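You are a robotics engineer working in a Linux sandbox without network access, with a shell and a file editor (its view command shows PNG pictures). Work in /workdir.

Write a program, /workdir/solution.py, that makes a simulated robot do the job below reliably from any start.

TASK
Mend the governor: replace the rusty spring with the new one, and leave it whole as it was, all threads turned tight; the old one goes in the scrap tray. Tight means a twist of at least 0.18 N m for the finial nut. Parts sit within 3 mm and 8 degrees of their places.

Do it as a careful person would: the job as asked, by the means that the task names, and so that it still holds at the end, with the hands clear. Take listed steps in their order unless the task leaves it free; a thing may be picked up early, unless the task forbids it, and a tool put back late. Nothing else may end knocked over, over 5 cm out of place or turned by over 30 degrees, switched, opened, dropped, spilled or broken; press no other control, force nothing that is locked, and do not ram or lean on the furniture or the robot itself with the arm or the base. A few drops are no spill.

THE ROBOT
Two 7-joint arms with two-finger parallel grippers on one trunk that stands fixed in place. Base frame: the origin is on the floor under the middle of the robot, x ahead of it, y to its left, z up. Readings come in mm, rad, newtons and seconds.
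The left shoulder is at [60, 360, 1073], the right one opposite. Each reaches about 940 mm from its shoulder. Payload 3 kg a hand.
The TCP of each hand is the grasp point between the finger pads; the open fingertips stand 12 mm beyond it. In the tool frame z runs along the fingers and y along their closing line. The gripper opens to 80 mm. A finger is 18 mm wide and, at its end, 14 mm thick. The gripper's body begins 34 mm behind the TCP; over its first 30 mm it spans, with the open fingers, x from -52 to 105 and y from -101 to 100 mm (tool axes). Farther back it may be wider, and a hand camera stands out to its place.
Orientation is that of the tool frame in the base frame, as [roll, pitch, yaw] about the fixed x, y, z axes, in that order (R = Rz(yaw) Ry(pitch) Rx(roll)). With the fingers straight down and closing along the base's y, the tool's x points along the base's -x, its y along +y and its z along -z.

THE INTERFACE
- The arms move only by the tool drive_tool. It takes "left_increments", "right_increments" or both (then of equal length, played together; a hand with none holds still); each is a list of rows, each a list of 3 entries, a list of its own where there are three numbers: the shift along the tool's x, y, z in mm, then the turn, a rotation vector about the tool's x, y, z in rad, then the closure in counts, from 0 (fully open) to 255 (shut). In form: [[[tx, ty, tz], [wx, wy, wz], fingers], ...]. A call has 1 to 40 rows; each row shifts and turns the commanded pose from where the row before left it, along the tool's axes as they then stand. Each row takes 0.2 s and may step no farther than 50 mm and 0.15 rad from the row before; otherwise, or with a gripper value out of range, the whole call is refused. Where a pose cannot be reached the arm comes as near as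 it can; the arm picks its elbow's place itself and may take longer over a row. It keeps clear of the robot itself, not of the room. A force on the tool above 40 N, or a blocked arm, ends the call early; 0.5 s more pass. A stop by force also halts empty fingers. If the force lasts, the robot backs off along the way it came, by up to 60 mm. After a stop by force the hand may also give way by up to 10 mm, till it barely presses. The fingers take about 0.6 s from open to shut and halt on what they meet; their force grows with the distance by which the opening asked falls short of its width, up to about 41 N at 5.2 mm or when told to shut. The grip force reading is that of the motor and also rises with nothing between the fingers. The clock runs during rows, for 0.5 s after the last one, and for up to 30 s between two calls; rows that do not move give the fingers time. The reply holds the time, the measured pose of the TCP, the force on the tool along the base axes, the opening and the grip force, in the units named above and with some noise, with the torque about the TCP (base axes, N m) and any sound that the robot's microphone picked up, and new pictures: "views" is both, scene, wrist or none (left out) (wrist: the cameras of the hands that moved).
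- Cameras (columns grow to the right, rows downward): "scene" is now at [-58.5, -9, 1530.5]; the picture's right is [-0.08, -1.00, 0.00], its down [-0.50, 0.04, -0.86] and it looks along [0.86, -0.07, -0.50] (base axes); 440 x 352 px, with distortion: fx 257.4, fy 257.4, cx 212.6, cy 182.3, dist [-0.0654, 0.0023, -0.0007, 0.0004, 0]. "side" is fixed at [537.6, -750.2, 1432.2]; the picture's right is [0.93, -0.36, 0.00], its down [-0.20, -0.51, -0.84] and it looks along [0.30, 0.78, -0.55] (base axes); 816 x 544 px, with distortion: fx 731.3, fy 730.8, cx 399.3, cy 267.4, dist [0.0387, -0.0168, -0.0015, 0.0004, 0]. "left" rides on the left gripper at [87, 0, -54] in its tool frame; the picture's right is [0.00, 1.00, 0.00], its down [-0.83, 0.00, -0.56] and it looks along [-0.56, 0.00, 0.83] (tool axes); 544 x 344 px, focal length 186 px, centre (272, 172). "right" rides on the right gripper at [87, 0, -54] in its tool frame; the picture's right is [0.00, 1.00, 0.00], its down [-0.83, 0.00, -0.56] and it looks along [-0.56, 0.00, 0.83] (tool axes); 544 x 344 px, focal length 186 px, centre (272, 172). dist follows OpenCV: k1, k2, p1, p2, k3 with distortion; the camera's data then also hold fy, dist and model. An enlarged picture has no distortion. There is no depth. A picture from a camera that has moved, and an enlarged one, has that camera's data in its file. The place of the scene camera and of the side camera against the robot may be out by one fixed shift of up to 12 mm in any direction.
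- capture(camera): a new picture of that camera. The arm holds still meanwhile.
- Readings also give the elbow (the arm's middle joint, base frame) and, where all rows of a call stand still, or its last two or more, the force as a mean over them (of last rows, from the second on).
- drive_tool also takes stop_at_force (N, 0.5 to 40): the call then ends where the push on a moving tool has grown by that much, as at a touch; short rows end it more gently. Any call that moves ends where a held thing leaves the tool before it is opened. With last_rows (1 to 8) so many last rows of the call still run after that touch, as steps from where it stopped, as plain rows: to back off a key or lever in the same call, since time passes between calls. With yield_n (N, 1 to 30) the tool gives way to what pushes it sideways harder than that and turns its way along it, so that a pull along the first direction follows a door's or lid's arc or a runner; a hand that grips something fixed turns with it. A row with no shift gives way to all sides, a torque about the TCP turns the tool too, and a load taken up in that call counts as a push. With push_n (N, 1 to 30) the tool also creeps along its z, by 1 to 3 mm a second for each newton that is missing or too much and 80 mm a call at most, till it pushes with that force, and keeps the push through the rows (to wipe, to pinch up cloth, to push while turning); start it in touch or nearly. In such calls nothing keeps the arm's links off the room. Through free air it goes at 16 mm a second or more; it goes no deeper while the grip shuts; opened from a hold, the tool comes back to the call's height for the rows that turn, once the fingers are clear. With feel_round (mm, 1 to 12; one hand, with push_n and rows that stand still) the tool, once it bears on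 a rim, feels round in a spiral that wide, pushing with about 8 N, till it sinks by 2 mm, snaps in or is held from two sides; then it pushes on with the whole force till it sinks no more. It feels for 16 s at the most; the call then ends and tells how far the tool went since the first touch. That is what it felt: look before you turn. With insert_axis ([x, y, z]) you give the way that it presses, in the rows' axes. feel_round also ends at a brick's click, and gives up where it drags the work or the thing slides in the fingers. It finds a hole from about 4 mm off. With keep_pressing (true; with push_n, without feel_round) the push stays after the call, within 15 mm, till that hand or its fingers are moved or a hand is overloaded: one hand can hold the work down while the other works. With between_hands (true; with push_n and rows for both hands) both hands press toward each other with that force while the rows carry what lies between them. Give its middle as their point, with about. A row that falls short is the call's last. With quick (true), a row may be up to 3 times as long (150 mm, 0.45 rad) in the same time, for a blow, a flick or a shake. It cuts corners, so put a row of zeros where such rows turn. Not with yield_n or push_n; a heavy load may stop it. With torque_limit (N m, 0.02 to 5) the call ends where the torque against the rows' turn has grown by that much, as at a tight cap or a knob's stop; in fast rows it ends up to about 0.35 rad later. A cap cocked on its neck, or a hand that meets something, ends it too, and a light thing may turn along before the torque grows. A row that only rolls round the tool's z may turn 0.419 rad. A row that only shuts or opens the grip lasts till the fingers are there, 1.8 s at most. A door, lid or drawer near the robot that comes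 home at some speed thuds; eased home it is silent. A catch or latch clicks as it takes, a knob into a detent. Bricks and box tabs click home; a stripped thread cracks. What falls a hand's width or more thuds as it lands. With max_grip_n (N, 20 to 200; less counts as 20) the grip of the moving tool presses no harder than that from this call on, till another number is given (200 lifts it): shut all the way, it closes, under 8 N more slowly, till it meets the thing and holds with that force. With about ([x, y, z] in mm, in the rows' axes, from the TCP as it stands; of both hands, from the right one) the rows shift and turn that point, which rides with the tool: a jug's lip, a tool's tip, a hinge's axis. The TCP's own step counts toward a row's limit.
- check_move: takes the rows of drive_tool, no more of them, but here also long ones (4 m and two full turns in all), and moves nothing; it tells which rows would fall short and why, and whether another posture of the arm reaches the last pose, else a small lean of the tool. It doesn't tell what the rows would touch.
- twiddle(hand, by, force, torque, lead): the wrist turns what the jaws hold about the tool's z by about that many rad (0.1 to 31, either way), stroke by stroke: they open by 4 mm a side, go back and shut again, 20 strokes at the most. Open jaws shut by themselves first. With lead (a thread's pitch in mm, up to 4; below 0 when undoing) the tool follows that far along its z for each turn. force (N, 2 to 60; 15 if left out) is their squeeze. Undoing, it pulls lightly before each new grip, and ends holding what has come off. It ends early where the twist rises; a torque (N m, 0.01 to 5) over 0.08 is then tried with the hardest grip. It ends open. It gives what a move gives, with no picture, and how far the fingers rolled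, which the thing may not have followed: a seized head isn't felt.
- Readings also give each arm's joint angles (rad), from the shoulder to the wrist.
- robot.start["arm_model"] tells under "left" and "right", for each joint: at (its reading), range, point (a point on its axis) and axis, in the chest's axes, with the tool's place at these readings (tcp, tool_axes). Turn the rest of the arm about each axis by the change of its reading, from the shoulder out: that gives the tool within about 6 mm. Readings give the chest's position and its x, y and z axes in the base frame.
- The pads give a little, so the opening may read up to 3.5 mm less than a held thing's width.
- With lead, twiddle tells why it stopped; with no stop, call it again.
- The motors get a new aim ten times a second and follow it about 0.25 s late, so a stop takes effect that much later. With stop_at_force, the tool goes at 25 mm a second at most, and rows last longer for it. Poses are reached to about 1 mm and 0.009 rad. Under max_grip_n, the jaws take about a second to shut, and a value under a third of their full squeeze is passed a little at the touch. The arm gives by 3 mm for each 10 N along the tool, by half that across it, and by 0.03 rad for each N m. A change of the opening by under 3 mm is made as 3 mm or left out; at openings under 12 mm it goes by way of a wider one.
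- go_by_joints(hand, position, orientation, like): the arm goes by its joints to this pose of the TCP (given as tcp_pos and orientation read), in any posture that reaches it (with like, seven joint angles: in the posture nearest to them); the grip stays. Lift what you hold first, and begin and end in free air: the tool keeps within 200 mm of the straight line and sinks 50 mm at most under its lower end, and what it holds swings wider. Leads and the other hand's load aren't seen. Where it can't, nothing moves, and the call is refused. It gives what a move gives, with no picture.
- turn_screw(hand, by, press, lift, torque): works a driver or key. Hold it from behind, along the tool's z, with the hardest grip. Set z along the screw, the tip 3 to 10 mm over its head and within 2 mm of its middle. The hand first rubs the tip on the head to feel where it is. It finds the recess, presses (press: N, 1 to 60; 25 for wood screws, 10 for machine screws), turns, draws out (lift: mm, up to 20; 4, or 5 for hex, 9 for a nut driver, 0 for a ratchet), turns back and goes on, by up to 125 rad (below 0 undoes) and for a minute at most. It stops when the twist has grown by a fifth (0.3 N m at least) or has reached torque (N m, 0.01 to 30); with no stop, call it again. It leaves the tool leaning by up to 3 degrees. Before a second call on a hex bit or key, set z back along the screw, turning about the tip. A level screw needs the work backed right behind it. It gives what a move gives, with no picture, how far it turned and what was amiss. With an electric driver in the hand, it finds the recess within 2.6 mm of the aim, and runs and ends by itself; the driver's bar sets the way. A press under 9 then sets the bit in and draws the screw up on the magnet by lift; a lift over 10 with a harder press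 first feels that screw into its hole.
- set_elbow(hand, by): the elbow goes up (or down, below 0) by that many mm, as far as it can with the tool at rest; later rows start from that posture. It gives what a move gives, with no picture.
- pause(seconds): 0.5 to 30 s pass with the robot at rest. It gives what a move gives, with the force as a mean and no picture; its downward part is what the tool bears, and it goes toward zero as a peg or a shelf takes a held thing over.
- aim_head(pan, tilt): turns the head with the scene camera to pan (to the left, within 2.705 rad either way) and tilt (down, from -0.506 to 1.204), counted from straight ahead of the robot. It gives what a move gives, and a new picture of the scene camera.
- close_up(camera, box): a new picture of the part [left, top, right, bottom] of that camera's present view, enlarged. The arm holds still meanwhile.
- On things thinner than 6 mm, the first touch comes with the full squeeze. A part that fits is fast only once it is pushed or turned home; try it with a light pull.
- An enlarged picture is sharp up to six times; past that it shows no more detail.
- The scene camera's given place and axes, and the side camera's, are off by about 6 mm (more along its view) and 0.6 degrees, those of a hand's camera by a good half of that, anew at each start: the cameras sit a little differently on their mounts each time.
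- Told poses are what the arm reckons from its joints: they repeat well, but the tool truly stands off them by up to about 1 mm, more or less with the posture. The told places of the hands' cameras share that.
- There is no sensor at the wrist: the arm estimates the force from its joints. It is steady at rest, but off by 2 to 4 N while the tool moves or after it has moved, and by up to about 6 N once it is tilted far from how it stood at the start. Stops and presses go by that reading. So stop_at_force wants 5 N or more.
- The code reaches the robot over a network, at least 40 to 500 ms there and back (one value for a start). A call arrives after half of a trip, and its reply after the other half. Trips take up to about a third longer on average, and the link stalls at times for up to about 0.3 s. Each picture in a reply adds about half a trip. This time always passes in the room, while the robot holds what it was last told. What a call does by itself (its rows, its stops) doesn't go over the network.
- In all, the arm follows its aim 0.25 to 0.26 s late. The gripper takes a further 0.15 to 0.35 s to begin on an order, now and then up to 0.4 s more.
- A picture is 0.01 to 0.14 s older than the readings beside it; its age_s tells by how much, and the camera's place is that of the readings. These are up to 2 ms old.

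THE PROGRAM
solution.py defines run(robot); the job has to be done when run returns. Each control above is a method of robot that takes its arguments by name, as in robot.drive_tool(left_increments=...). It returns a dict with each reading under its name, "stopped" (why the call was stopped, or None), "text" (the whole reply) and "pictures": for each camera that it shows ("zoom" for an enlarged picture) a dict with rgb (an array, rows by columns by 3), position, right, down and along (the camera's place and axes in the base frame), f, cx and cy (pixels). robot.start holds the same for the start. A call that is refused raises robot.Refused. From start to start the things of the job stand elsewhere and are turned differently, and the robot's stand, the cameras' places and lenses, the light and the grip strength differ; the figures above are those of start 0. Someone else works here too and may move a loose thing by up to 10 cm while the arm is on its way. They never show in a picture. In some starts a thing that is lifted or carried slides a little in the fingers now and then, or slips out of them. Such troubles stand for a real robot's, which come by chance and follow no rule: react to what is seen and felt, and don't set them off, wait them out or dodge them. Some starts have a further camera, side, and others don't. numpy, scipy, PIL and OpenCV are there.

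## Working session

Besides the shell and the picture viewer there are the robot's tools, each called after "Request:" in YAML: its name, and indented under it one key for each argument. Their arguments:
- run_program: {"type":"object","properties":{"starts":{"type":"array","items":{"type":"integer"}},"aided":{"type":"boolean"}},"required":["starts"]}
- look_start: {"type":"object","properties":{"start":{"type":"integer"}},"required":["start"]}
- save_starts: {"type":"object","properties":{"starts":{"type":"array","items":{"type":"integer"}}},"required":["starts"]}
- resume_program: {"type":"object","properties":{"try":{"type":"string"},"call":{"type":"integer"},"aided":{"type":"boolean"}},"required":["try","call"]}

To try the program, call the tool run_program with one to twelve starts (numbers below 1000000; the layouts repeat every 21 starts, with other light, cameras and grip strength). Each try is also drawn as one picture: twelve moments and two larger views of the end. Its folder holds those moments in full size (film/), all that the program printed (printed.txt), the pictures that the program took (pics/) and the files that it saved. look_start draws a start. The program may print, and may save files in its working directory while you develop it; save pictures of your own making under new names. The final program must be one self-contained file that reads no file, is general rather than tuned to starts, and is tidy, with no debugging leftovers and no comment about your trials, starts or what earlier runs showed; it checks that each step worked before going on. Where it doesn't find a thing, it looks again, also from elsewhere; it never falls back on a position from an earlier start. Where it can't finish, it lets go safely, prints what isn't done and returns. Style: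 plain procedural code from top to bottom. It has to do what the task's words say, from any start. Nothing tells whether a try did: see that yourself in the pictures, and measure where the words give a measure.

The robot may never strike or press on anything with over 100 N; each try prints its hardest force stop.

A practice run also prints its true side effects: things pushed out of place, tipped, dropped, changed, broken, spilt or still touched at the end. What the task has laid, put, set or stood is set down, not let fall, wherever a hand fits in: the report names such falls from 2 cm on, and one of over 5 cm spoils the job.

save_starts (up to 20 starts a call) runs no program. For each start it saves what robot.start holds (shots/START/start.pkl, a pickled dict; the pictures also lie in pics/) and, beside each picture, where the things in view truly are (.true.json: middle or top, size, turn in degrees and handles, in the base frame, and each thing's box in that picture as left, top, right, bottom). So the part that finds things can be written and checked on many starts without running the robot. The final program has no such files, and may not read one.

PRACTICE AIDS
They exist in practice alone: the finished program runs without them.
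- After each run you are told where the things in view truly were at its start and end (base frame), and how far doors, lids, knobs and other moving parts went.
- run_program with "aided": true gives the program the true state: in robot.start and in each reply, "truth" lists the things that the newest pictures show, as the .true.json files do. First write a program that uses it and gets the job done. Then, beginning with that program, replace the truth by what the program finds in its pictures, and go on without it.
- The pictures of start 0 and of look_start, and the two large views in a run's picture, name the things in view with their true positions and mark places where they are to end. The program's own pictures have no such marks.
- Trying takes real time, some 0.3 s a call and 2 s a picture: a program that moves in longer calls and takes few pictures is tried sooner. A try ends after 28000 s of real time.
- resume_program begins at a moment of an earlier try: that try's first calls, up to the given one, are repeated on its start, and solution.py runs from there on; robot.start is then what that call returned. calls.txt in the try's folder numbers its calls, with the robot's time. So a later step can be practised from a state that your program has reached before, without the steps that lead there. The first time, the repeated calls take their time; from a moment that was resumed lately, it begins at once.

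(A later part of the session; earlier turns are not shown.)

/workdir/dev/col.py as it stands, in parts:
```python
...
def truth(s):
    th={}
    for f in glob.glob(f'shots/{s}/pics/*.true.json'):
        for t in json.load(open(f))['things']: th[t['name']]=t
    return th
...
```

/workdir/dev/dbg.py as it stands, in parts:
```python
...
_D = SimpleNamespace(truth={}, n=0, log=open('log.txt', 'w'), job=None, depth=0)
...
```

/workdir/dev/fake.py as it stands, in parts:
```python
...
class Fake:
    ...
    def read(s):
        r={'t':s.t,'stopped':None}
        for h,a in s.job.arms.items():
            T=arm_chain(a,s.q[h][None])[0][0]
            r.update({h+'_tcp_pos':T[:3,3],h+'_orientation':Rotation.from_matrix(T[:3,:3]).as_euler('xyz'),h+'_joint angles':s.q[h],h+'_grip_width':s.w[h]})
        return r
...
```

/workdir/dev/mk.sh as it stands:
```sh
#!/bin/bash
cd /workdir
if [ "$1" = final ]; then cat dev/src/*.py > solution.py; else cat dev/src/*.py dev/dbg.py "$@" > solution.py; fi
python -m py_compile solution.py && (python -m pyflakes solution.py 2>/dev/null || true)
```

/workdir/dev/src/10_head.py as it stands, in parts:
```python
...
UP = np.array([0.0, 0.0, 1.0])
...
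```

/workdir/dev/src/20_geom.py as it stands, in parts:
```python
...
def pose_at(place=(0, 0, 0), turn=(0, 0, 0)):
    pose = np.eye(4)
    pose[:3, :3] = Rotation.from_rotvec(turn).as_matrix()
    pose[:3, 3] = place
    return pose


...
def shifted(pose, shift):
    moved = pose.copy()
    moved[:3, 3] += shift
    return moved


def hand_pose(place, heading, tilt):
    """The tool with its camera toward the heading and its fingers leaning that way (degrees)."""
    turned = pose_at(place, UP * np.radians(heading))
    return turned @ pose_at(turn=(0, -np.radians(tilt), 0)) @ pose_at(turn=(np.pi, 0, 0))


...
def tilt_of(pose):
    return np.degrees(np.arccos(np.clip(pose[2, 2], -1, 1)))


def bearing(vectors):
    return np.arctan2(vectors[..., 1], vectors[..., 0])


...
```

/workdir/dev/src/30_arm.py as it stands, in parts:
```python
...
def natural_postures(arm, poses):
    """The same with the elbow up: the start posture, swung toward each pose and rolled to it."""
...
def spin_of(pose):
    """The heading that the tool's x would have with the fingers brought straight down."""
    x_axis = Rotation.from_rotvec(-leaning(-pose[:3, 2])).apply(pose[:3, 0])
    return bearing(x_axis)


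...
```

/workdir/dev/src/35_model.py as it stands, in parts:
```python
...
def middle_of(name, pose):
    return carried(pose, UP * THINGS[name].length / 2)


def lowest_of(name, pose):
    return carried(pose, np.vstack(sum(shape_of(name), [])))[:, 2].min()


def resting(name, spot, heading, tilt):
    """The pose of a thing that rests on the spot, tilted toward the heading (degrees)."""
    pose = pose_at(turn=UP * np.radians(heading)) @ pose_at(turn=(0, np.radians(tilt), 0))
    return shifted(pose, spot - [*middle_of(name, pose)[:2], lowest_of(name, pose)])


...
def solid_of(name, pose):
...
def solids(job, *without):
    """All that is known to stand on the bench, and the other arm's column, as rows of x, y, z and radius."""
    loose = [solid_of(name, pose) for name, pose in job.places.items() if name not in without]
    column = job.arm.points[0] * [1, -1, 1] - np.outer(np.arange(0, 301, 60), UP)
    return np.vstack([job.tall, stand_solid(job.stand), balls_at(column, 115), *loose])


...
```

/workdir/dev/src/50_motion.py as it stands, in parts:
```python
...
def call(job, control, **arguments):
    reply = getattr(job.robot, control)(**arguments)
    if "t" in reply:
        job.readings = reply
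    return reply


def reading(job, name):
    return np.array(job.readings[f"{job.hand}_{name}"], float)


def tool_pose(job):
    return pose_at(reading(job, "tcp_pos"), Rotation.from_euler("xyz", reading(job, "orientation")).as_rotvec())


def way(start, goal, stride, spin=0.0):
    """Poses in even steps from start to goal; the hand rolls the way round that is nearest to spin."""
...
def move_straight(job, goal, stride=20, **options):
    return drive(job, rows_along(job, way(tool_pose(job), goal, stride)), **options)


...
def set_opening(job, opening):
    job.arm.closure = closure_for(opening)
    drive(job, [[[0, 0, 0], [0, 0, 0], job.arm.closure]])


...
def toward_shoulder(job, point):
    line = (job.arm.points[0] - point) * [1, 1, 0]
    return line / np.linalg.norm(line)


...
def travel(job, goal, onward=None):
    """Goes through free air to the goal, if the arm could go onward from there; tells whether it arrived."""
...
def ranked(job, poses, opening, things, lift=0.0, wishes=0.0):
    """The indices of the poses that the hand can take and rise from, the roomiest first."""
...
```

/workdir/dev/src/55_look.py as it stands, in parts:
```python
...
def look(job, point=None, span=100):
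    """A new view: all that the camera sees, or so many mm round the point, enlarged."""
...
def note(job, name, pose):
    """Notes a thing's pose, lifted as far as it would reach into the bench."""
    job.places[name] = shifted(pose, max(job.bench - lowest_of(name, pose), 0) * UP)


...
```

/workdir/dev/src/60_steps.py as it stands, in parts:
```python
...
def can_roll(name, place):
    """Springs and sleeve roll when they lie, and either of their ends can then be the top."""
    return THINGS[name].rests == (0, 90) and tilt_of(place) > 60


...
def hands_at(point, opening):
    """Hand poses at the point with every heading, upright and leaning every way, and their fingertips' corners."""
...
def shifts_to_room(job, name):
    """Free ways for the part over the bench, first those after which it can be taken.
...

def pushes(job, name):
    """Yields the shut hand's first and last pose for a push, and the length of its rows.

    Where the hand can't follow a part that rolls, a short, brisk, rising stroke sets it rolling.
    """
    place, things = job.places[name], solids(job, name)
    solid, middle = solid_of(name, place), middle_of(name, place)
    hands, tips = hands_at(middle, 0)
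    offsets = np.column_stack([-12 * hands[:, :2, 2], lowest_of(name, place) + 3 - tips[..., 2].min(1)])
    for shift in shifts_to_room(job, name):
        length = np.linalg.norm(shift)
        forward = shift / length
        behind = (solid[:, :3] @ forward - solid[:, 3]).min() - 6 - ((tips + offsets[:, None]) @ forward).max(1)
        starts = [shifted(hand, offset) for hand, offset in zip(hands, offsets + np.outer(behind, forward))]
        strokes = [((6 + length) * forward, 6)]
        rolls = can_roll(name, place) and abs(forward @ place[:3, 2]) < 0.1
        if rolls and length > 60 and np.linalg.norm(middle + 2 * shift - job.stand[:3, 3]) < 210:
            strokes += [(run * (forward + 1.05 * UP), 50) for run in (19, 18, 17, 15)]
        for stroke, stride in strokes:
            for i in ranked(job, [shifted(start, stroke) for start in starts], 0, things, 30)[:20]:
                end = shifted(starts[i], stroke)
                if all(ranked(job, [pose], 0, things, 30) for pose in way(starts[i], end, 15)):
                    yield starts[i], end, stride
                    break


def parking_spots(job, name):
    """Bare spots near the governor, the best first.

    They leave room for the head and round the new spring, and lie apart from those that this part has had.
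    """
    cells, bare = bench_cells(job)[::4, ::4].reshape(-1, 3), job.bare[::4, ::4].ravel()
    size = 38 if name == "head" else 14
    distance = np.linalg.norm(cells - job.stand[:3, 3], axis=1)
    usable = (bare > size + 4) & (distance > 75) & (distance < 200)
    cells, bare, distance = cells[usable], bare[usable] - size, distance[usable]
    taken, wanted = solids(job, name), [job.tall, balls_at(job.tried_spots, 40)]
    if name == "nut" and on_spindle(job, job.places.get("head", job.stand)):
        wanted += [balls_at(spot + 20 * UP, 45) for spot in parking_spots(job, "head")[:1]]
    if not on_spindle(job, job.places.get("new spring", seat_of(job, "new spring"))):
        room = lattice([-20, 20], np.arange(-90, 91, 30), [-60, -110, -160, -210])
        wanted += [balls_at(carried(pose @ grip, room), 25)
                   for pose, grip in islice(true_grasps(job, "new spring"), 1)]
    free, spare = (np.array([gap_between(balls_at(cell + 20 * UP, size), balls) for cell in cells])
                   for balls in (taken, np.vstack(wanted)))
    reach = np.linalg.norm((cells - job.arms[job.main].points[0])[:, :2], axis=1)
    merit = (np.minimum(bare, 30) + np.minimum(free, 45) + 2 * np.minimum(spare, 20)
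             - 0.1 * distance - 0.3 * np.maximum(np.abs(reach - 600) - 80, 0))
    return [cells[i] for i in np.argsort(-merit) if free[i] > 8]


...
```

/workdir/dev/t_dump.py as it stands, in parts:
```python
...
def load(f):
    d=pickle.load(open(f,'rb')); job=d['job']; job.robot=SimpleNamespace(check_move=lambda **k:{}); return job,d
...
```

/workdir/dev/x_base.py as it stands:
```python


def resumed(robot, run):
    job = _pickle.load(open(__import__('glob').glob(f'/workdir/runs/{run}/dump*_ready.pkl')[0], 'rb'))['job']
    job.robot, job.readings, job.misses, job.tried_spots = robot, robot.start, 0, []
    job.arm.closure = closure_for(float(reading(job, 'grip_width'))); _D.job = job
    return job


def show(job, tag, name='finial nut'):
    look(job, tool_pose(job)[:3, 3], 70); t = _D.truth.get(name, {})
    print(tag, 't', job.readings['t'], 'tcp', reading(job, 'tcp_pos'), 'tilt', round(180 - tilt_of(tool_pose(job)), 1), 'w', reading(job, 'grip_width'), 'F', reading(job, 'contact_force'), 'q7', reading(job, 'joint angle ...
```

```bash
cd /workdir && for r in 061_start126 061_start168 061_start105; do echo == $r; grep -n -A400 'bring new spring' runs/$r/log.txt | grep -v 'check_move\|elbow' | cut -c1-220 | head -50; cat runs/$r/printed.txt; done; ls runs/061_start126
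```

```text
== 061_start126
65: 424.6 #144  bring new spring spindle
66- 424.6 #144    pick new spring
67- 424.6 #144      nudge new spring
68- 499.8 #152      = pick held None tcp [ 860.8 -115.   807.9] tilt 26 head 90 q [ 0.65  1.3  -0.59  0.92  0.25  0.75  1.95] w 0.0 g 29.8 cpu 113.0
69- 499.8 #152    find new spring
70- 526.5 #171        fit18 new spring found 0.89 mid [ 869.3 -176.9  749.9] tilt 90.0 moved [ 0.9 -1.5 -5.4] | err [ 0.3  1.1 -1.1] true tilt 90 yaw -87.0
71- 526.5 #171        fit19 new spring found 0.86 mid [ 868.9 -177.2  750.6] tilt 90.0 moved [-0.4 -0.3  0. ] | err [-0.1  0.8 -0.4] true tilt 90 yaw -87.0
72- 526.5 #171        fit20 new spring found 0.88 mid [ 869.2 -177.   750.1] tilt 93.3 moved [-0.2 -0.1  0.2] | err [ 0.2  1.  -0.9] true tilt 90 yaw -87.0
73- 526.5 #171    pick new spring
74- 526.5 #171      nudge new spring
75- 526.5 #171      = pick held None tcp [ 799.6 -190.9  903.3] tilt 0 head 90 q [ 0.62  0.97 -0.64  1.18  0.56  1.17  1.55] w 0.0 g 30.6 cpu 147.8
76- 526.5 #171    find new spring
77- 581.0 #189        fit21 new spring found 0.88 mid [ 869.3 -177.1  750. ] tilt 90.0 moved [ 0.9  1.3 -5.3] | err [ 0.3  0.9 -1. ] true tilt 90 yaw -87.0
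78- 581.0 #189        fit22 new spring found 0.86 mid [ 869.  -177.2  750.6] tilt 90.0 moved [-0.3 -0.2  0. ] | err [-0.   0.8 -0.4] true tilt 90 yaw -87.0
79- 581.0 #189        fit23 new spring found 0.88 mid [ 869.2 -177.1  750.2] tilt 92.7 moved [-0.1 -0.   0.1] | err [ 0.2  0.9 -0.8] true tilt 90 yaw -87.0
80- 581.0 #189    pick new spring
81- 581.0 #189      nudge new spring
82- 651.4 #196      = pick held None tcp [ 868.6 -194.1  806.1] tilt 14 head 180 q [ 0.32  1.29 -0.35  0.75  0.62  1.02 -0.05] w 0.0 g 30.4 cpu 140.1
83- 651.4 #196    find new spring
85- 679.5 #216        fit24 new spring found 0.87 mid [ 867.7 -113.3  748.9] tilt 90.0 moved [ 2.3  2.1 -6.4] | err [-0.3  1.7 -2.1] true tilt 90 yaw -88.0
86- 679.5 #216        fit25 new spring found 0.73 mid [ 867.  -113.1  750.6] tilt 90.0 moved [-0.7  0.2  0. ] | err [-1.   1.9 -0.4] true tilt 90 yaw -88.0
87- 679.5 #216        fit26 new spring found 0.85 mid [ 867.7 -113.3  748.9] tilt 89.6 moved [ 0. -0. -0.] | err [-0.3  1.7 -2.1] true tilt 90 yaw -88.0
88- 679.5 #216    pick new spring
89- 679.5 #216      nudge new spring
90- 749.0 #223      = pick held None tcp [863.  -98.1 807.6] tilt 26 head 105 q [ 0.66  1.3  -0.59  0.93  0.34  0.68  1.65] w 0.0 g 30.5 cpu 84.1
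91- 749.0 #223    find new spring
92- 775.7 #242        fit27 new spring found 0.89 mid [ 870.5 -174.1  750. ] tilt 90.0 moved [ 2.   1.3 -5.3] | err [-0.5  0.9 -1. ] true tilt 90 yaw -87.0
93- 775.7 #242        fit28 new spring found 0.85 mid [ 870.3 -174.2  750.6] tilt 90.0 moved [-0.2 -0.1  0. ] | err [-0.7  0.8 -0.4] true tilt 90 yaw -87.0
94- 775.7 #242        fit29 new spring found 0.87 mid [ 870.4 -174.2  750. ] tilt 87.9 moved [-0.1 -0.1  0. ] | err [-0.6  0.8 -1. ] true tilt 90 yaw -87.0
95- 775.7 #242    pick new spring
96- 775.7 #242      nudge new spring
97- 775.7 #242      = pick held None tcp [ 800.3 -190.   904.4] tilt 0 head 90 q [ 0.65  0.99 -0.69  1.17  0.61  1.18  1.54] w 0.0 g 30.4 cpu 132.8
98- 775.7 #242    find new spring
100- 831.3 #261        fit30 new spring found 0.90 mid [ 870.6 -173.7  749.8] tilt 90.0 moved [ 2.1  1.7 -5.5] | err [-0.4  1.3 -1.2] true tilt 90 yaw -87.0
101- 831.3 #261        fit31 new spring found 0.84 mid [ 870.2 -173.9  750.6] tilt 90.0 moved [-0.4 -0.2  0. ] | err [-0.8  1.1 -0.4] true tilt 90 yaw -87.0
102- 831.3 #261        fit32 new spring found 0.86 mid [ 870.4 -173.8  750. ] tilt 87.1 moved [-0.2 -0.1  0.1] | err [-0.6  1.2 -1. ] true tilt 90 yaw -87.0
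103- 831.3 #261    pick new spring
104- 831.3 #261      nudge new spring
105- 831.3 #261      = pick held None tcp [ 800.7 -189.9  904.1] tilt 0 head 90 q [ 0.61  0.97 -0.62  1.16  0.55  1.17  1.56] w 0.0 g 31.3 cpu 126.6
106- 831.3 #261    find new spring
107- 885.7 #279        fit33 new spring found 0.90 mid [ 870.5 -174.   750.1] tilt 90.0 moved [ 2.1  1.4 -5.2] | err [-0.5  1.  -0.9] true tilt 90 yaw -87.0
108- 885.7 #279        fit34 new spring found 0.89 mid [ 870.3 -174.1  750.6] tilt 90.0 moved [-0.3 -0.1  0. ] | err [-0.7  0.9 -0.4] true tilt 90 yaw -87.0
109- 885.7 #279        fit35 new spring found 0.89 mid [ 870.5 -173.9  750.2] tilt 92.3 moved [-0.1  0.   0.1] | err [-0.5  1.1 -0.8] true tilt 90 yaw -87.0
110- 885.7 #279    pick new spring
111- 885.7 #279      nudge new spring
112- 885.7 #279  give_up
Stopped: neither hand finds a way to the new spring. Not done: new spring to the spindle, sleeve to the spindle, head to the spindle, nut to the spindle
== 061_start168
64: 406.5 #146  bring new spring spindle
65- 406.5 #146    pick new spring
66- 406.5 #146      nudge new spring
67- 483.3 #154      = pick held None tcp [ 862.2 -113.7  807.7] tilt 26 head 90 q [ 0.64  1.31 -0.59  0.89  0.25  0.77  1.96] w 0.0 g 32.0 cpu 106.0
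68- 483.3 #154    find new spring
69- 511.7 #173        fit18 new spring found 0.95 mid [ 867.9 -133.5  749.5] tilt 90.0 moved [ 1.2 -0.3 -6.1] | err [ 0.9  1.5 -1.5] true tilt 90 yaw 94.0
70- 511.7 #173        fit19 new spring found 0.79 mid [ 867.1 -133.3  750.9] tilt 90.0 moved [-0.8  0.2  0. ] | err [ 0.1  1.7 -0.1] true tilt 90 yaw 94.0
71- 511.7 #173        fit20 new spring found 0.96 mid [ 867.8 -133.5  749.5] tilt 90.2 moved [-0.  0.  0.] | err [ 0.8  1.5 -1.5] true tilt 90 yaw 94.0
72- 511.7 #173    pick new spring
73- 511.7 #173      nudge new spring
74- 511.7 #173      = pick held None tcp [ 722.6 -174.   904.4] tilt 0 head 90 q [ 0.83  0.74 -0.69  1.61  0.54  0.98  1.54] w 0.0 g 31.6 cpu 161.7
75- 511.7 #173    find new spring
76- 567.1 #191        fit21 new spring found 0.97 mid [ 866.7 -134.3  751.4] tilt 90.0 moved [ 0.1 -1.1 -4.2] | err [-0.3  0.7  0.4] true tilt 90 yaw 94.0
77- 567.1 #191        fit22 new spring found 0.94 mid [ 867.  -134.3  750.9] tilt 90.0 moved [0.3 0.  0. ] | err [-0.   0.7 -0.1] true tilt 90 yaw 94.0
78- 567.1 #191        fit23 new spring found 0.98 mid [ 866.7 -134.3  751.4] tilt 90.8 moved [-0.  0.  0.] | err [-0.3  0.7  0.4] true tilt 90 yaw 94.0
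79- 567.1 #191    pick new spring
80- 567.1 #191      nudge new spring
81- 567.1 #191      = pick held None tcp [ 721.7 -173.5  903.9] tilt 0 head 90 q [ 0.94  0.81 -0.84  1.61  0.68  1.03  1.47] w 0.0 g 32.2 cpu 166.8
82- 567.1 #191    find new spring
84- 624.3 #210        fit24 new spring found 0.97 mid [ 868.2 -133.9  749.5] tilt 90.0 moved [ 1.5 -0.7 -6.1] | err [ 1.2  1.1 -1.5] true tilt 90 yaw 94.0
85- 624.3 #210        fit25 new spring found 0.79 mid [ 867.2 -133.8  750.9] tilt 90.0 moved [-1.   0.1  0. ] | err [ 0.2  1.2 -0.1] true tilt 90 yaw 94.0
86- 624.3 #210        fit26 new spring found 0.98 mid [ 868.2 -133.9  749.5] tilt 90.6 moved [0. 0. 0.] | err [ 1.2  1.1 -1.5] true tilt 90 yaw 94.0
87- 624.3 #210    pick new spring
88- 624.3 #210      nudge new spring
89- 624.3 #210      = pick held None tcp [ 722.1 -173.3  904. ] tilt 0 head 90 q [ 0.74  0.69 -0.56  1.62  0.42  0.95  1.61] w 0.0 g 31.8 cpu 155.9
90- 624.3 #210    find new spring
91- 679.9 #228        fit27 new spring found 0.97 mid [ 867.5 -133.5  750. ] tilt 90.0 moved [ 0.9 -0.3 -5.6] | err [ 0.5  1.5 -1. ] true tilt 90 yaw 94.0
92- 679.9 #228        fit28 new spring found 0.92 mid [ 867.  -133.4  750.9] tilt 90.0 moved [-0.5  0.1  0. ] | err [-0.   1.6 -0.1] true tilt 90 yaw 94.0
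93- 679.9 #228        fit29 new spring found 0.98 mid [ 867.5 -133.5  750.1] tilt 90.3 moved [-0.  0.  0.] | err [ 0.5  1.5 -0.9] true tilt 90 yaw 94.0
94- 679.9 #228    pick new spring
95- 679.9 #228      nudge new spring
96- 679.9 #228  give_up
Stopped: neither hand finds a way to the new spring. Not done: new spring to the spindle, sleeve to the spindle, head to the spindle, nut to the spindle
== 061_start105
65: 415.4 #148  bring new spring spindle
66- 415.4 #148    pick new spring
67- 415.4 #148      nudge new spring
69- 495.0 #157      = pick held None tcp [ 861.  -114.7  806.1] tilt 26 head 90 q [ 0.6   1.27 -0.48  0.92  0.11  0.74  2.  ] w 0.0 g 24.5 cpu 107.0
70- 495.0 #157    find new spring
71- 522.8 #176        fit18 new spring found 0.89 mid [ 870.  -190.4  750.7] tilt 90.0 moved [ 0.6  0.9 -4.5] | err [ 0.  -0.4 -0.3] true tilt 90 yaw -87.0
72- 522.8 #176        fit19 new spring found 0.89 mid [ 870.1 -190.3  750.5] tilt 90.0 moved [0.1 0.1 0. ] | err [ 0.1 -0.3 -0.5] true tilt 90 yaw -87.0
73- 522.8 #176        fit20 new spring found 0.88 mid [ 870.2 -190.3  750.5] tilt 87.5 moved [ 0.1  0.1 -0.2] | err [ 0.2 -0.3 -0.5] true tilt 90 yaw -87.0
74- 522.8 #176    pick new spring
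75- 526.2 #177        travel failed to [ 868.1 -191.5  805.1] dump 2 tcp [ 800.3 -205.4  903.2] tilt 0 head 90 q [ 0.55  0.92 -0.53  1.2   0.46  1.13  1.56] w 43.4 g 0.0
76- 526.2 #177      nudge new spring
77- 597.4 #184      = pick held None tcp [ 869.6 -206.9  805.8] tilt 14 head -180 q [ 0.24  1.21 -0.16  0.87  0.39  0.9  -0.03] w 0.0 g 26.9 cpu 166.6
78- 597.4 #184    find new spring
79- 625.3 #203        fit21 new spring found 0.99 mid [ 867.7 -124.5  749.8] tilt 90.0 moved [ 1.3  0.7 -5.4] | err [ 0.7  0.5 -1.2] true tilt 90 yaw -87.0
80- 625.3 #203        fit22 new spring found 0.95 mid [ 867.4 -124.5  750.5] tilt 90.0 moved [-0.3  0.   0. ] | err [ 0.4  0.5 -0.5] true tilt 90 yaw -87.0
81- 625.3 #203        fit23 new spring found 0.99 mid [ 867.7 -124.5  749.8] tilt 90.6 moved [-0.  0.  0.] | err [ 0.7  0.5 -1.2] true tilt 90 yaw -87.0
82- 625.3 #203    pick new spring
83- 625.3 #203      nudge new spring
84- 697.0 #211      = pick held None tcp [ 862.2 -113.1  808.5] tilt 26 head 90 q [ 0.71  1.36 -0.75  0.88  0.47  0.79  1.87] w 0.0 g 27.0 cpu 81.7
85- 697.0 #211    find new spring
86- 725.0 #230        fit24 new spring found 0.88 mid [ 873.2 -192.3  750.4] tilt 90.0 moved [-2.2 -1.  -4.8] | err [ 0.2 -0.3 -0.6] true tilt 90 yaw -85.0
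87- 725.0 #230        fit25 new spring found 0.88 mid [ 873.2 -192.3  750.5] tilt 90.0 moved [-0. -0.  0.] | err [ 0.2 -0.3 -0.5] true tilt 90 yaw -85.0
88- 725.0 #230        fit26 new spring found 0.85 mid [ 873.2 -192.2  750.4] tilt 92.5 moved [-0.  0. -0.] | err [ 0.2 -0.2 -0.6] true tilt 90 yaw -85.0
89- 725.0 #230    pick new spring
90- 725.0 #230      nudge new spring
91- 795.7 #237      = pick held None tcp [ 871.7 -208.6  804.7] tilt 14 head 180 q [ 0.4   1.23 -0.43  0.92  0.62  0.86 -0.07] w 0.0 g 27.4 cpu 159.5
92- 795.7 #237    find new spring
94- 827.0 #259        fit27 new spring found 0.86 mid [866.2 -66.7 749.4] tilt 90.0 moved [ 2.8  1.6 -5.8] | err [ 1.2  0.3 -1.6] true tilt 90 yaw 94.0
95- 827.0 #259        fit28 new spring found 0.76 mid [865.4 -66.5 750.5] tilt 90.0 moved [-0.8  0.2  0. ] | err [ 0.4  0.5 -0.5] true tilt 90 yaw 94.0
96- 827.0 #259        fit29 new spring found 0.87 mid [866.2 -66.6 749.5] tilt 91.2 moved [-0.   0.   0.1] | err [ 1.2  0.4 -1.5] true tilt 90 yaw 94.0
97- 827.0 #259    pick new spring
98- 837.7 #265        fit30 new spring found 0.99 mid [865.1 -67.2 750.4] tilt 90.0 moved [-1.1 -0.5 -0. ] | err [ 0.1 -0.2 -0.6] true tilt 90 yaw 94.0
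99- 844.8 #269      = pick held new spring tcp [863.  -68.4 788.2] tilt 20 head -165 q [ 0.45  1.33 -0.22  0.77  0.28  0.71  0.  ] w 20.8 g 34.5 cpu 1.6
100- 844.8 #269    set_down
101- 844.8 #269      carry
102- 855.8 #274        = carry goal [614.7 -58.5 750.5] tcp [624.2 -64.6 789.8] tilt 21 head 161 q [ 1.05  0.74 -0.51  2.03  0.23  0.22  0.81] w 20.8 g 34.9 cpu 1.9
103- 855.8 #274      lower
104- 859.0 #275          > drive_tool {'stop_at_force': 6} tcp [624.3 -64.6 758.9] w 20.8 F [0.5 0.7 1. ] | stopped in row 12 (right hand): touch; the commanded pose now lies on the row's line, as far along as the tool g
105- 859.0 #275        = lower -0.4 cpu 0.0
106- 862.0 #277    find new spring
108- 890.2 #297        fit31 new spring found 0.80 mid [627.5 -66.  750.2] tilt 90.0 moved [ 1.1  2.3 -5. ] | err [ 0.5  0.  -0.8] true tilt 90 yaw 72.0
109- 890.2 #297        fit32 new spring found 0.79 mid [627.5 -66.1 750.5] tilt 90.0 moved [-0.  -0.1  0. ] | err [ 0.5 -0.1 -0.5] true tilt 90 yaw 72.0
110- 890.2 #297        fit33 new spring found 0.79 mid [627.7 -66.1 750.3] tilt 88.6 moved [ 0.1 -0.1  0.1] | err [ 0.7 -0.1 -0.7] true tilt 90 yaw 72.0
111- 890.2 #297    pick new spring
112- 896.2 #302        fit34 new spring found 1.00 mid [626.7 -66.1 750.5] tilt 90.0 moved [-0.8 -0.  -0. ] | err [-0.3 -0.1 -0.5] true tilt 90 yaw 72.0
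113- 903.3 #306      = pick held new spring tcp [620.5 -64.3 787.6] tilt 10 head 162 q [ 0.92  0.71 -0.41  1.95  0.29  0.43  0.67] w 21.1 g 35.1 cpu 0.3
114- 903.3 #306    put_on_spindle new spring
115- 903.3 #306      carry
117- 913.7 #311          fit35 new spring found 0.97 mid [ 800.6 -153.7  948.9] tilt 0.5 moved [-0.9  0.3 -0.7] | err [ 0.6  0.3 -0.1] true tilt 179 yaw -54.0
118- 915.0 #312        = carry goal [ 800.4 -155.3  811.7] tcp [ 794.  -154.   954.7] tilt 80 head -20 q [ 1.23  1.1  -1.17  1.67 -1.61  0.25 -0.41] w 21.1 g 35.5 cpu 0.2
The governor is mended.
calls.txt
dump01_ready.pkl
dump02_fail.pkl
film
film.png
fit01.jpg
fit01.pkl
fit02.jpg
fit02.pkl
fit03.jpg
fit03.pkl
fit04.jpg
fit04.pkl
fit05.jpg
fit05.pkl
fit06.jpg
fit06.pkl
fit07.jpg
fit07.pkl
fit08.jpg
fit08.pkl
fit09.jpg
fit09.pkl
fit10.jpg
fit10.pkl
fit11.jpg
fit11.pkl
fit12.jpg
fit12.pkl
fit13.jpg
fit13.pkl
fit14.jpg
fit14.pkl
fit15.jpg
fit15.pkl
fit16.jpg
fit16.pkl
fit17.jpg
fit17.pkl
fit18.jpg
fit18.pkl
fit19.jpg
fit19.pkl
fit20.jpg
fit20.pkl
fit21.jpg
fit21.pkl
fit22.jpg
fit22.pkl
fit23.jpg
fit23.pkl
fit24.jpg
fit24.pkl
fit25.jpg
fit25.pkl
fit26.jpg
fit26.pkl
fit27.jpg
fit27.pkl
fit28.jpg
fit28.pkl
fit29.jpg
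fit29.pkl
fit30.jpg
fit30.pkl
fit31.jpg
fit31.pkl
fit32.jpg
fit32.pkl
fit33.jpg
fit33.pkl
fit34.jpg
fit34.pkl
fit35.jpg
fit35.pkl
log.txt
pics
printed.txt
solution.py
```

View /workdir/start0/pics/000_side.png

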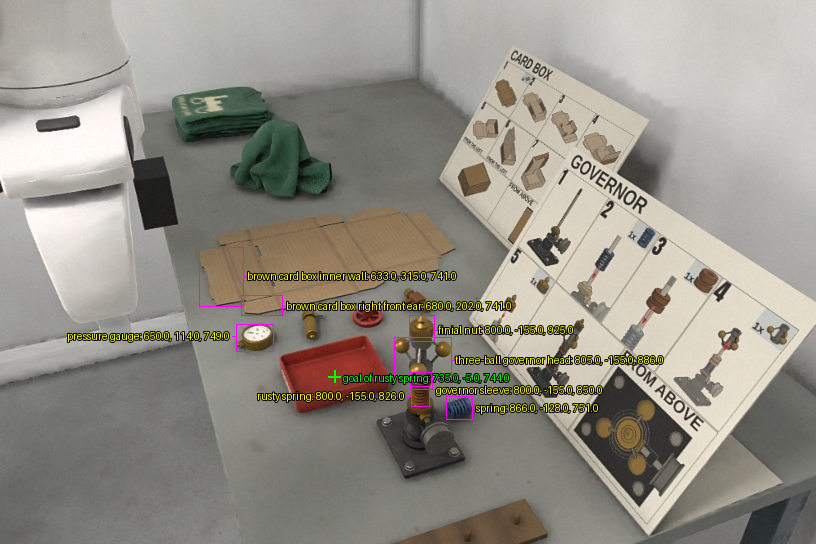

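View /workdir/runs/061_start168/film.png

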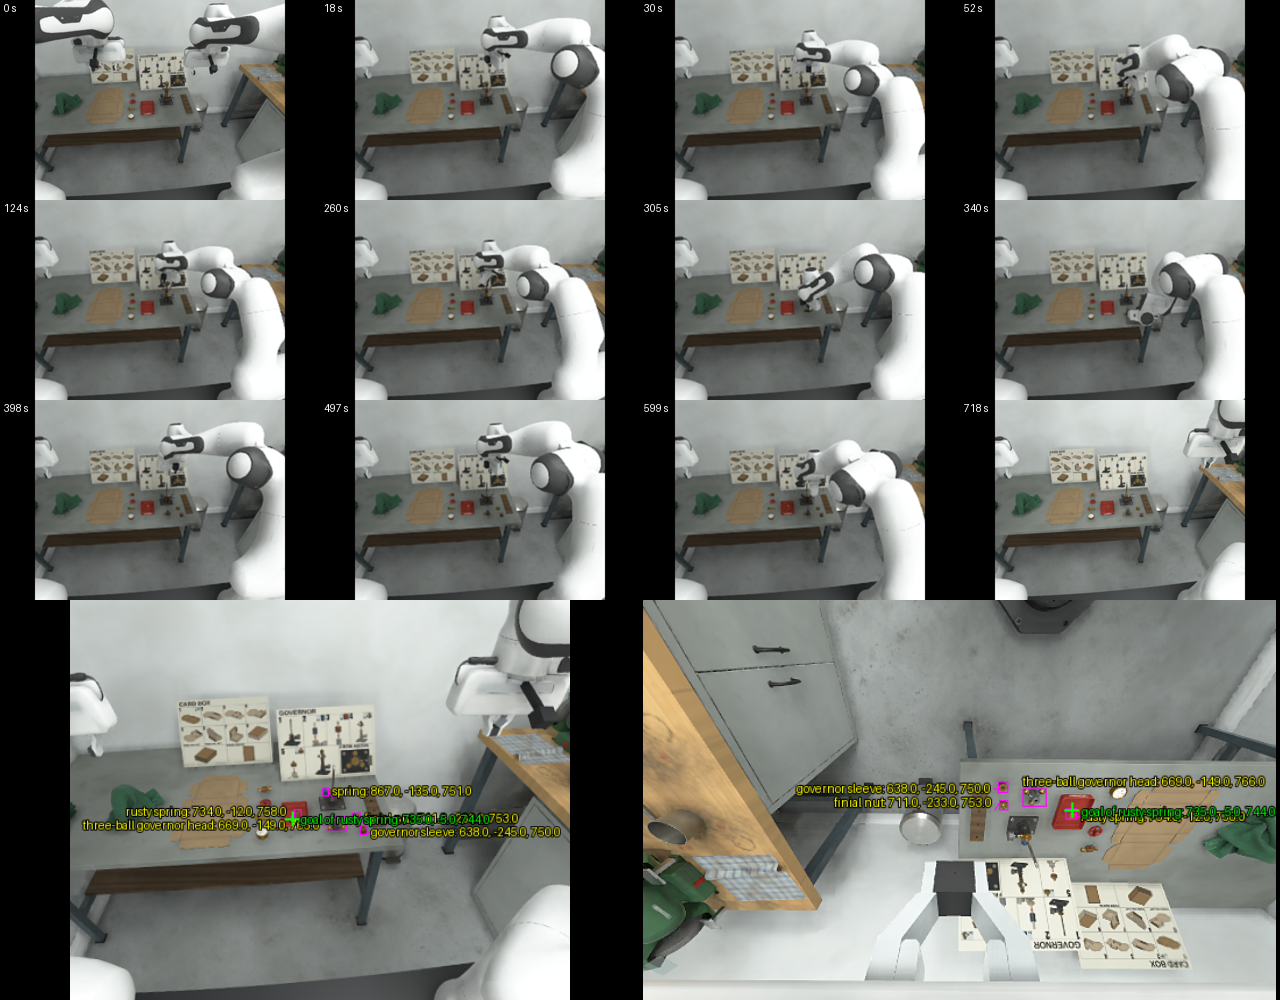

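```bash
cd /workdir && cat > dev/t_follow.py <<'EOF'
exec(open('dev/t_dump.py').read().split("if __name__")[0])
job,d=load('runs/059_start84/dump02_fail.pkl')
name='new spring'; th=solids(job,name); p0=job.places[name]
for y in map(float,sys.argv[1:]):
    place=shifted(p0,[0,y-middle_of(name,p0)[1],0]); solid,middle=solid_of(name,place),middle_of(name,place)
    hands,tips=hands_at(middle,0)
    keep=natural_postures(job.arm,hands+pose_at([-20,0,15])-np.eye(4))[1]>0
    hands,tips=hands[keep],tips[keep]
    print('y',y,'hands',keep.sum())
    for sgn in (1,-1):
        forward=np.array([0,sgn,0.]); row=[]
        for aside,h in product((0,-8),(3,10,15)):
            offsets=np.column_stack([-12*hands[:,:2,2]+[aside,0],lowest_of(name,place)+h-tips[...,2].min(1)])
            behind=(solid[:,:3]@forward-solid[:,3]).min()-5-((tips+offsets[:,None])@forward).max(1)
            starts=np.array([shifted(hand,o) for hand,o in zip(hands,offsets+np.outer(behind,forward))])
            ok=np.array(ranked(job,starts,0,th,30),int); n=len(ok); res=[]
            for rise_ in (0,0.5):
                cur=ok; far=0
                while len(cur) and far<90:
                    nxt=cur[ranked(job,[shifted(s,(far+6)*(forward+rise_*UP)) for s in starts[cur]],0,th,30)]
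                    if not len(nxt): break
                    cur,far=nxt,far+6
                res.append(far)
            row.append(f"a{aside} h{h}: n{n} {res[0]}/{res[1]}")
        print('   ',sgn,' | '.join(row),flush=True)
EOF
(time python dev/t_follow.py -115 -128 -134 -145 > /tmp/f1.txt 2>&1 &) ; time python dev/t_follow.py -155 -165 -177 -188 > /tmp/f2.txt 2>&1; sleep 20; cat /tmp/f1.txt /tmp/f2.txt
```

```text
y -115.0 hands 1957
    1 a0 h3: n0 0/0 | a0 h10: n0 0/0 | a0 h15: n0 0/0 | a-8 h3: n0 0/0 | a-8 h10: n0 0/0 | a-8 h15: n0 0/0
    -1 a0 h3: n0 0/0 | a0 h10: n32 18/18 | a0 h15: n43 18/24 | a-8 h3: n0 0/0 | a-8 h10: n46 30/30 | a-8 h15: n63 30/30
y -128.0 hands 2100
    1 a0 h3: n0 0/0 | a0 h10: n2 6/6 | a0 h15: n3 12/12 | a-8 h3: n0 0/0 | a-8 h10: n2 6/6 | a-8 h15: n4 6/6
    -1 a0 h3: n0 0/0 | a0 h10: n14 12/12 | a0 h15: n28 18/18 | a-8 h3: n0 0/0 | a-8 h10: n26 18/18 | a-8 h15: n34 18/18
y -134.0 hands 2102
    1 a0 h3: n0 0/0 | a0 h10: n3 0/0 | a0 h15: n6 12/12 | a-8 h3: n0 0/0 | a-8 h10: n2 12/12 | a-8 h15: n5 12/12
    -1 a0 h3: n0 0/0 | a0 h10: n8 6/6 | a0 h15: n12 18/18 | a-8 h3: n0 0/0 | a-8 h10: n19 12/12 | a-8 h15: n29 12/18
y -145.0 hands 2196
    1 a0 h3: n0 0/0 | a0 h10: n4 6/6 | a0 h15: n8 12/12 | a-8 h3: n0 0/0 | a-8 h10: n2 0/0 | a-8 h15: n7 12/18
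    -1 a0 h3: n0 0/0 | a0 h10: n1 0/6 | a0 h15: n4 6/6 | a-8 h3: n0 0/0 | a-8 h10: n4 6/6 | a-8 h15: n4 6/6
y -155.0 hands 2394
    1 a0 h3: n0 0/0 | a0 h10: n10 18/18 | a0 h15: n15 24/24 | a-8 h3: n0 0/0 | a-8 h10: n7 18/18 | a-8 h15: n17 24/24
    -1 a0 h3: n0 0/0 | a0 h10: n0 0/0 | a0 h15: n0 0/0 | a-8 h3: n0 0/0 | a-8 h10: n0 0/0 | a-8 h15: n1 0/0
y -165.0 hands 2471
    1 a0 h3: n0 0/0 | a0 h10: n20 24/24 | a0 h15: n36 30/30 | a-8 h3: n0 0/0 | a-8 h10: n19 18/18 | a-8 h15: n40 36/36
    -1 a0 h3: n0 0/0 | a0 h10: n0 0/0 | a0 h15: n0 0/0 | a-8 h3: n0 0/0 | a-8 h10: n0 0/0 | a-8 h15: n0 0/0
y -177.0 hands 2569
    1 a0 h3: n0 0/0 | a0 h10: n51 36/36 | a0 h15: n73 42/42 | a-8 h3: n0 0/0 | a-8 h10: n46 30/30 | a-8 h15: n80 48/48
    -1 a0 h3: n0 0/0 | a0 h10: n0 0/0 | a0 h15: n0 0/0 | a-8 h3: n0 0/0 | a-8 h10: n0 0/0 | a-8 h15: n0 0/0
y -188.0 hands 2601
    1 a0 h3: n0 0/0 | a0 h10: n88 48/48 | a0 h15: n138 54/54 | a-8 h3: n0 0/0 | a-8 h10: n94 42/42 | a-8 h15: n143 60/60
    -1 a0 h3: n0 0/0 | a0 h10: n0 0/0 | a0 h15: n1 12/18 | a-8 h3: n0 0/0 | a-8 h10: n1 12/90 | a-8 h15: n1 12/90
real	2m56.866s
user	2m55.254s
sys	0m0.188s

real	3m50.585s
user	3m49.628s
sys	0m0.224s
```

```bash
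cd /workdir && cat > dev/t_follow.py <<'EOF'
exec(open('dev/t_dump.py').read().split("if __name__")[0])
job,d=load('runs/059_start84/dump02_fail.pkl')
name='new spring'; th=solids(job,name); note(job,name,job.places[name]); p0=job.places[name]
for y in map(float,sys.argv[1:]):
    place=shifted(p0,[0,y-middle_of(name,p0)[1],0]); solid,middle=solid_of(name,place),middle_of(name,place)
    hands,tips=hands_at(middle,0)
    keep=natural_postures(job.arm,hands+pose_at([-20,0,15])-np.eye(4))[1]>0
    hands,tips=hands[keep],tips[keep]
    print('y',y,'hands',keep.sum())
    for sgn in (1,-1):
        forward=np.array([0,sgn,0.]); row=[]
        lead=tips[np.arange(len(tips)),(tips@(forward-UP)).argmax(1)]
        for aside,h in product((0,-8),(9,13)):
            dz=np.maximum(job.bench+h-lead[:,2],job.bench+3-tips[...,2].min(1))
            offsets=np.column_stack([-12*hands[:,:2,2]+[aside,0],dz])
            behind=(solid[:,:3]@forward-solid[:,3]).min()-((tips+offsets[:,None])@forward).max(1)
            touch=np.array([shifted(hand,o) for hand,o in zip(hands,offsets+np.outer(behind,forward))])
            ok=np.array(ranked(job,touch,0,th,30),int); n=len(ok)
            if n: ok=ok[ranked(job,[shifted(s,-20*forward) for s in touch[ok]],0,th,30)]
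            res=[]
            for rise_ in (0,0.5):
                cur=ok; far=0
                while len(cur) and far<20:
                    nxt=cur[ranked(job,[shifted(s,(far+2)*(forward+rise_*UP)) for s in touch[cur]],0,th,30)]
                    if not len(nxt): break
                    cur,far=nxt,far+2
                res.append(far)
            ex=f" lead {lead[cur[0],2]+dz[cur[0]]-job.bench:.0f} low {tips[cur[0],:,2].min()+dz[cur[0]]-job.bench:.0f}" if len(cur) else ''
            row.append(f"a{aside} h{h}: n{n},{len(ok)} {res[0]}/{res[1]}{ex}")
        print('   ',sgn,' | '.join(row),flush=True)
EOF
(time python dev/t_follow.py -105 -115 -128 -134 -140 > /tmp/f1.txt 2>&1 &) ; time python dev/t_follow.py -147 -155 -165 -177 -188 > /tmp/f2.txt 2>&1; sleep 10; cat /tmp/f1.txt /tmp/f2.txt
```

```text
y -105.0 hands 1774
    1 a0 h9: n0,0 0/0 | a0 h13: n0,0 0/0 | a-8 h9: n0,0 0/0 | a-8 h13: n0,0 0/0
    -1 a0 h9: n23,1 2/2 lead 9 low 5 | a0 h13: n34,7 8/18 lead 13 low 10 | a-8 h9: n38,10 14/16 lead 9 low 6 | a-8 h13: n60,29 20/20 lead 13 low 10
y -115.0 hands 1958
    1 a0 h9: n0,0 0/0 | a0 h13: n0,0 0/0 | a-8 h9: n0,0 0/0 | a-8 h13: n0,0 0/0
    -1 a0 h9: n12,2 2/12 lead 9 low 4 | a0 h13: n19,2 12/12 lead 13 low 8 | a-8 h9: n20,7 14/14 lead 9 low 4 | a-8 h13: n26,11 20/20 lead 13 low 6
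y -128.0 hands 2102
    1 a0 h9: n0,0 0/0 | a0 h13: n0,0 0/0 | a-8 h9: n1,0 0/0 | a-8 h13: n1,0 0/0
    -1 a0 h9: n5,0 0/0 | a0 h13: n5,1 4/4 lead 13 low 10 | a-8 h9: n12,4 4/4 lead 9 low 3 | a-8 h13: n16,7 8/6 lead 13 low 6
y -134.0 hands 2112
    1 a0 h9: n1,0 0/0 | a0 h13: n1,0 0/0 | a-8 h9: n1,0 0/0 | a-8 h13: n1,0 0/0
    -1 a0 h9: n1,0 0/0 | a0 h13: n3,1 4/6 lead 13 low 9 | a-8 h9: n6,0 0/0 | a-8 h13: n9,3 4/4 lead 13 low 9
y -140.0 hands 2191
    1 a0 h9: n1,0 0/0 | a0 h13: n1,0 0/0 | a-8 h9: n1,0 0/0 | a-8 h13: n1,0 0/0
    -1 a0 h9: n0,0 0/0 | a0 h13: n1,0 0/0 | a-8 h9: n2,0 0/0 | a-8 h13: n3,0 0/0
y -147.0 hands 2200
    1 a0 h9: n0,0 0/0 | a0 h13: n0,0 0/0 | a-8 h9: n0,0 0/0 | a-8 h13: n0,0 0/0
    -1 a0 h9: n0,0 0/0 | a0 h13: n0,0 0/0 | a-8 h9: n0,0 0/0 | a-8 h13: n1,0 0/0
y -155.0 hands 2401
    1 a0 h9: n0,0 0/0 | a0 h13: n4,3 6/6 lead 13 low 6 | a-8 h9: n4,4 6/6 lead 10 low 3 | a-8 h13: n4,4 6/6 lead 13 low 6
    -1 a0 h9: n0,0 0/0 | a0 h13: n0,0 0/0 | a-8 h9: n0,0 0/0 | a-8 h13: n0,0 0/0
y -165.0 hands 2504
    1 a0 h9: n6,6 8/16 lead 10 low 3 | a0 h13: n8,8 16/16 lead 13 low 6 | a-8 h9: n10,10 16/16 lead 10 low 3 | a-8 h13: n12,12 16/16 lead 13 low 6
    -1 a0 h9: n0,0 0/0 | a0 h13: n0,0 0/0 | a-8 h9: n0,0 0/0 | a-8 h13: n0,0 0/0
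y -177.0 hands 2572
    1 a0 h9: n22,19 20/20 lead 9 low 3 | a0 h13: n29,24 20/20 lead 13 low 6 | a-8 h9: n23,23 20/20 lead 10 low 3 | a-8 h13: n32,30 20/20 lead 13 low 6
    -1 a0 h9: n0,0 0/0 | a0 h13: n0,0 0/0 | a-8 h9: n0,0 0/0 | a-8 h13: n0,0 0/0
y -188.0 hands 2602
    1 a0 h9: n49,33 20/20 lead 10 low 3 | a0 h13: n61,50 20/20 lead 13 low 7 | a-8 h9: n54,53 20/20 lead 10 low 3 | a-8 h13: n59,56 20/20 lead 13 low 7
    -1 a0 h9: n2,0 0/0 | a0 h13: n3,0 0/0 | a-8 h9: n1,0 0/0 | a-8 h13: n1,0 0/0
real	3m39.725s
user	3m37.757s
sys	0m0.167s

real	4m45.096s
user	4m43.403s
sys	0m0.290s
```

```bash
cd /workdir && cp -r dev/src dev/src_v6 && python - <<'EOF'
import re
p='dev/src/60_steps.py'; s=open(p).read()
a=s.index('def pushes(job, name):'); b=s.index('def parking_spots(job, name):')
new='''def touching(job, name, forward, height, aside):
    """Poses in which the shut hand meets the part from behind, with its leading corner at this height at least."""
    place = job.places[name]
    solid, middle = solid_of(name, place), middle_of(name, place)
    hands, tips = hands_at(middle + aside * toward_shoulder(job, middle), 0)
    leading = tips[np.arange(len(tips)), (tips @ (forward - UP)).argmax(1), 2]
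    lifts = lowest_of(name, place) + np.maximum(3 - tips[..., 2].min(1), height - leading)
    offsets = np.column_stack([-12 * hands[:, :2, 2], lifts])
    behind = (solid[:, :3] @ forward - solid[:, 3]).min() - ((tips + offsets[:, None]) @ forward).max(1)
    poses = [shifted(hand, offset) for hand, offset in zip(hands, offsets + np.outer(behind, forward))]
    return [poses[i] for i in ranked(job, poses, 0, solids(job, name), 30)]


def pushes(job, name):
    """Yields the shut hand's first and last pose for a push, and the length of its rows.

    Where the hand can't follow a part that rolls, a short, brisk stroke sets it rolling.
    """
    place, things = job.places[name], solids(job, name)
    for shift in shifts_to_room(job, name):
        length = np.linalg.norm(shift)
        forward = shift / length
        kinds = [(0, 0, 6, [length], 6)]
        rolls = can_roll(name, place) and abs(forward @ place[:3, 2]) < 0.1
        if rolls and length > 60 and np.linalg.norm(middle_of(name, place) + 2 * shift - job.stand[:3, 3]) < 210:
            kinds += [(13, 8, 20, [10, 8, 6, 4], 50)]
        for height, aside, run_up, follows, stride in kinds:
            touches = touching(job, name, forward, height, aside)
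            for follow in follows if touches else ():
                for i in ranked(job, [shifted(touch, follow * forward) for touch in touches], 0, things, 30)[:20]:
                    start, end = shifted(touches[i], -run_up * forward), shifted(touches[i], follow * forward)
                    if all(ranked(job, [pose], 0, things, 30) for pose in way(start, end, 15)):
                        yield start, end, stride
                        break


'''
open(p,'w').write(s[:a]+new+s[b:])
EOF
cat > /tmp/x.py <<'EOF'


def run(robot):
    job = resumed(robot, '061_start168')
    name = 'new spring'
    for n in ('rusty spring', 'sleeve', 'head', 'nut'): job.places.pop(n)
    set_opening(job, 0)
    for k in range(6):
        call(job, 'capture', camera='scene'); look(job)
        t = _D.truth['spring']; c = np.array(t['centre'], float)
        job.places[name] = resting(name, np.array([c[0], c[1], job.bench]), t['yaw'] + 90, 90)
        t0 = _time.process_time()
        print(k, 'spring', c, t['yaw'], 'axis', job.places[name][:3, 2], 'graspable', [next(w(job, name), None) is not None for w in (true_grasps, rough_grasps)])
        want = np.sign(-150 - c[1])
        for start, end, stride in pushes(job, name):
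            if stride < 50 or np.sign((end - start)[1, 3]) != want: continue
            if travel(job, shifted(start, 30 * UP), start):
                print('   stroke', (end - start)[:3, 3], 'lean', round(180 - tilt_of(start)), round(np.degrees(bearing(-start[:3, 2]))), 'spin', round(np.degrees(spin_of(start))), 'cpu', round(_time.process_time() - t0))
                print('   ', move_straight(job, start, 4, stop_at_force=8), (tool_pose(job) - start)[:3, 3], move_straight(job, end, stride), (tool_pose(job) - end)[:3, 3], reading(job, 'contact_force'))
                move_straight(job, shifted(tool_pose(job), 30 * UP + 0.1 * (start - end)[:3, 3]))
                del job.places[name]
                travel(job, hand_pose([790, -190, 960], 180, 0))
                break
        else:
            print('no push'); break
    look(job); print(_D.truth['spring'])
EOF
dev/mk.sh dev/x_base.py /tmp/x.py; sed -n 144,148p runs/061_start168/calls.txt | cut -c1-150
```

```text
144 403.1 s check_move
145 406.5 s drive_tool
146 406.7 s close_up
147 438.3 s drive_tool
148 468.6 s check_move
```

Request:
resume_program:
  try: "061_start168"
  call: 146
  aided: true

```text
start 168: the program ran to its end; ended at 536 s after 27 calls; force stops 0; side effects: none; picture: runs/062_start168/film.png
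truly, at the start (base frame, mm): spring middle [866.0, -128.0, 751.0], turned -88.0 degrees; governor sleeve middle [800.0, -155.0, 850.0], turned -90.0 degrees; three-ball governor head middle [805.0, -155.0, 886.0], turned -90.0 degrees; finial nut middle [800.0, -155.0, 925.0], turned -90.0 degrees; rusty spring middle [800.0, -155.0, 826.0], turned -90.0 degrees; scrap tray top [735.0, -5.0, 744.0], turned -90.0 degrees
truly, at the end (base frame, mm): spring middle [869.0, -134.0, 751.0], turned -81.0 degrees; governor sleeve middle [638.0, -245.0, 750.0], turned -90.0 degrees; three-ball governor head middle [669.0, -149.0, 766.0], turned -90.0 degrees; finial nut middle [711.0, -233.0, 753.0], turned -2.0 degrees; rusty spring middle [734.0, -12.0, 758.0], turned 1.0 degrees; scrap tray top [735.0, -5.0, 744.0], turned -90.0 degrees; peg board middle [765.0, -310.0, 750.0], turned -90.0 degrees; scrap tray middle [735.0, -5.0, 752.0], turned -90.0 degrees; leaflet middle [1067.0, -163.0, 873.0], turned -89.0 degrees; red handwheel middle [825.0, 110.0, 749.0], turned -90.0 degrees; steam whistle middle [741.0, 114.0, 749.0], turned -100.0 degrees; bronze injector middle [904.0, 114.0, 749.0], turned -78.0 degrees; pressure gauge middle [650.0, 114.0, 749.0], turned -82.0 degrees; brown card box right side middle [770.0, 202.0, 741.0], turned to 0.0 degrees (shut 90.0, open 0.0)
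truly, parts that move: brown card box right side turns from 90 (shut) to 0 (open) degrees: 0 at the start, 0 to 0 on the way, 0 at the end; brown card box right back ear turns from 90 (shut) to 0 (open) degrees: 0 at the start, 0 to 0 on the way, 0 at the end; brown card box right front ear turns from 90 (shut) to 0 (open) degrees: -0 at the start, -0 to -0 on the way, -0 at the end; brown card box right lid wing turns from 90 (shut) to 0 (open) degrees: 0 at the start, 0 to 0 on the way, 0 at the end; brown card box inner wall turns from 90 (shut) to 0 (open) degrees: 0 at the start, 0 to 0 on the way, 0 at the end; brown card box front wall turns from 90 (shut) to 0 (open) degrees: -0 at the start, -0 to -0 on the way, -0 at the end
0 spring [ 866. -128.  751.] -88.0 axis [1. 0. 0.] graspable [False, False]
   stroke [  0.9 -26.    0. ] lean 32 150 spin -75 cpu 42
    None [-0.   0.2 -0.8] None [-0.7 -0.4 -0. ] [1.3 0.1 1.9]
1 spring [ 868. -131.  751.] -83.0 axis [1.  0.1 0. ] graspable [False, False]
   stroke [  2.9 -23.8   0. ] lean 32 140 spin -75 cpu 51
    None [0.2 0.7 0.5] None [-0.4 -0.5  0.2] [1.3 0.1 1.3]
2 spring [ 869. -134.  751.] -81.0 axis [1.  0.2 0. ] graspable [False, False]
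no push
{'name': 'spring', 'centre': [869.0, -134.0, 751.0], 'size': [22.0, 22.0, 28.0], 'yaw': -81.0, 'tilt': 90, 'foot_top_z': [738.0, 764.0]}
```

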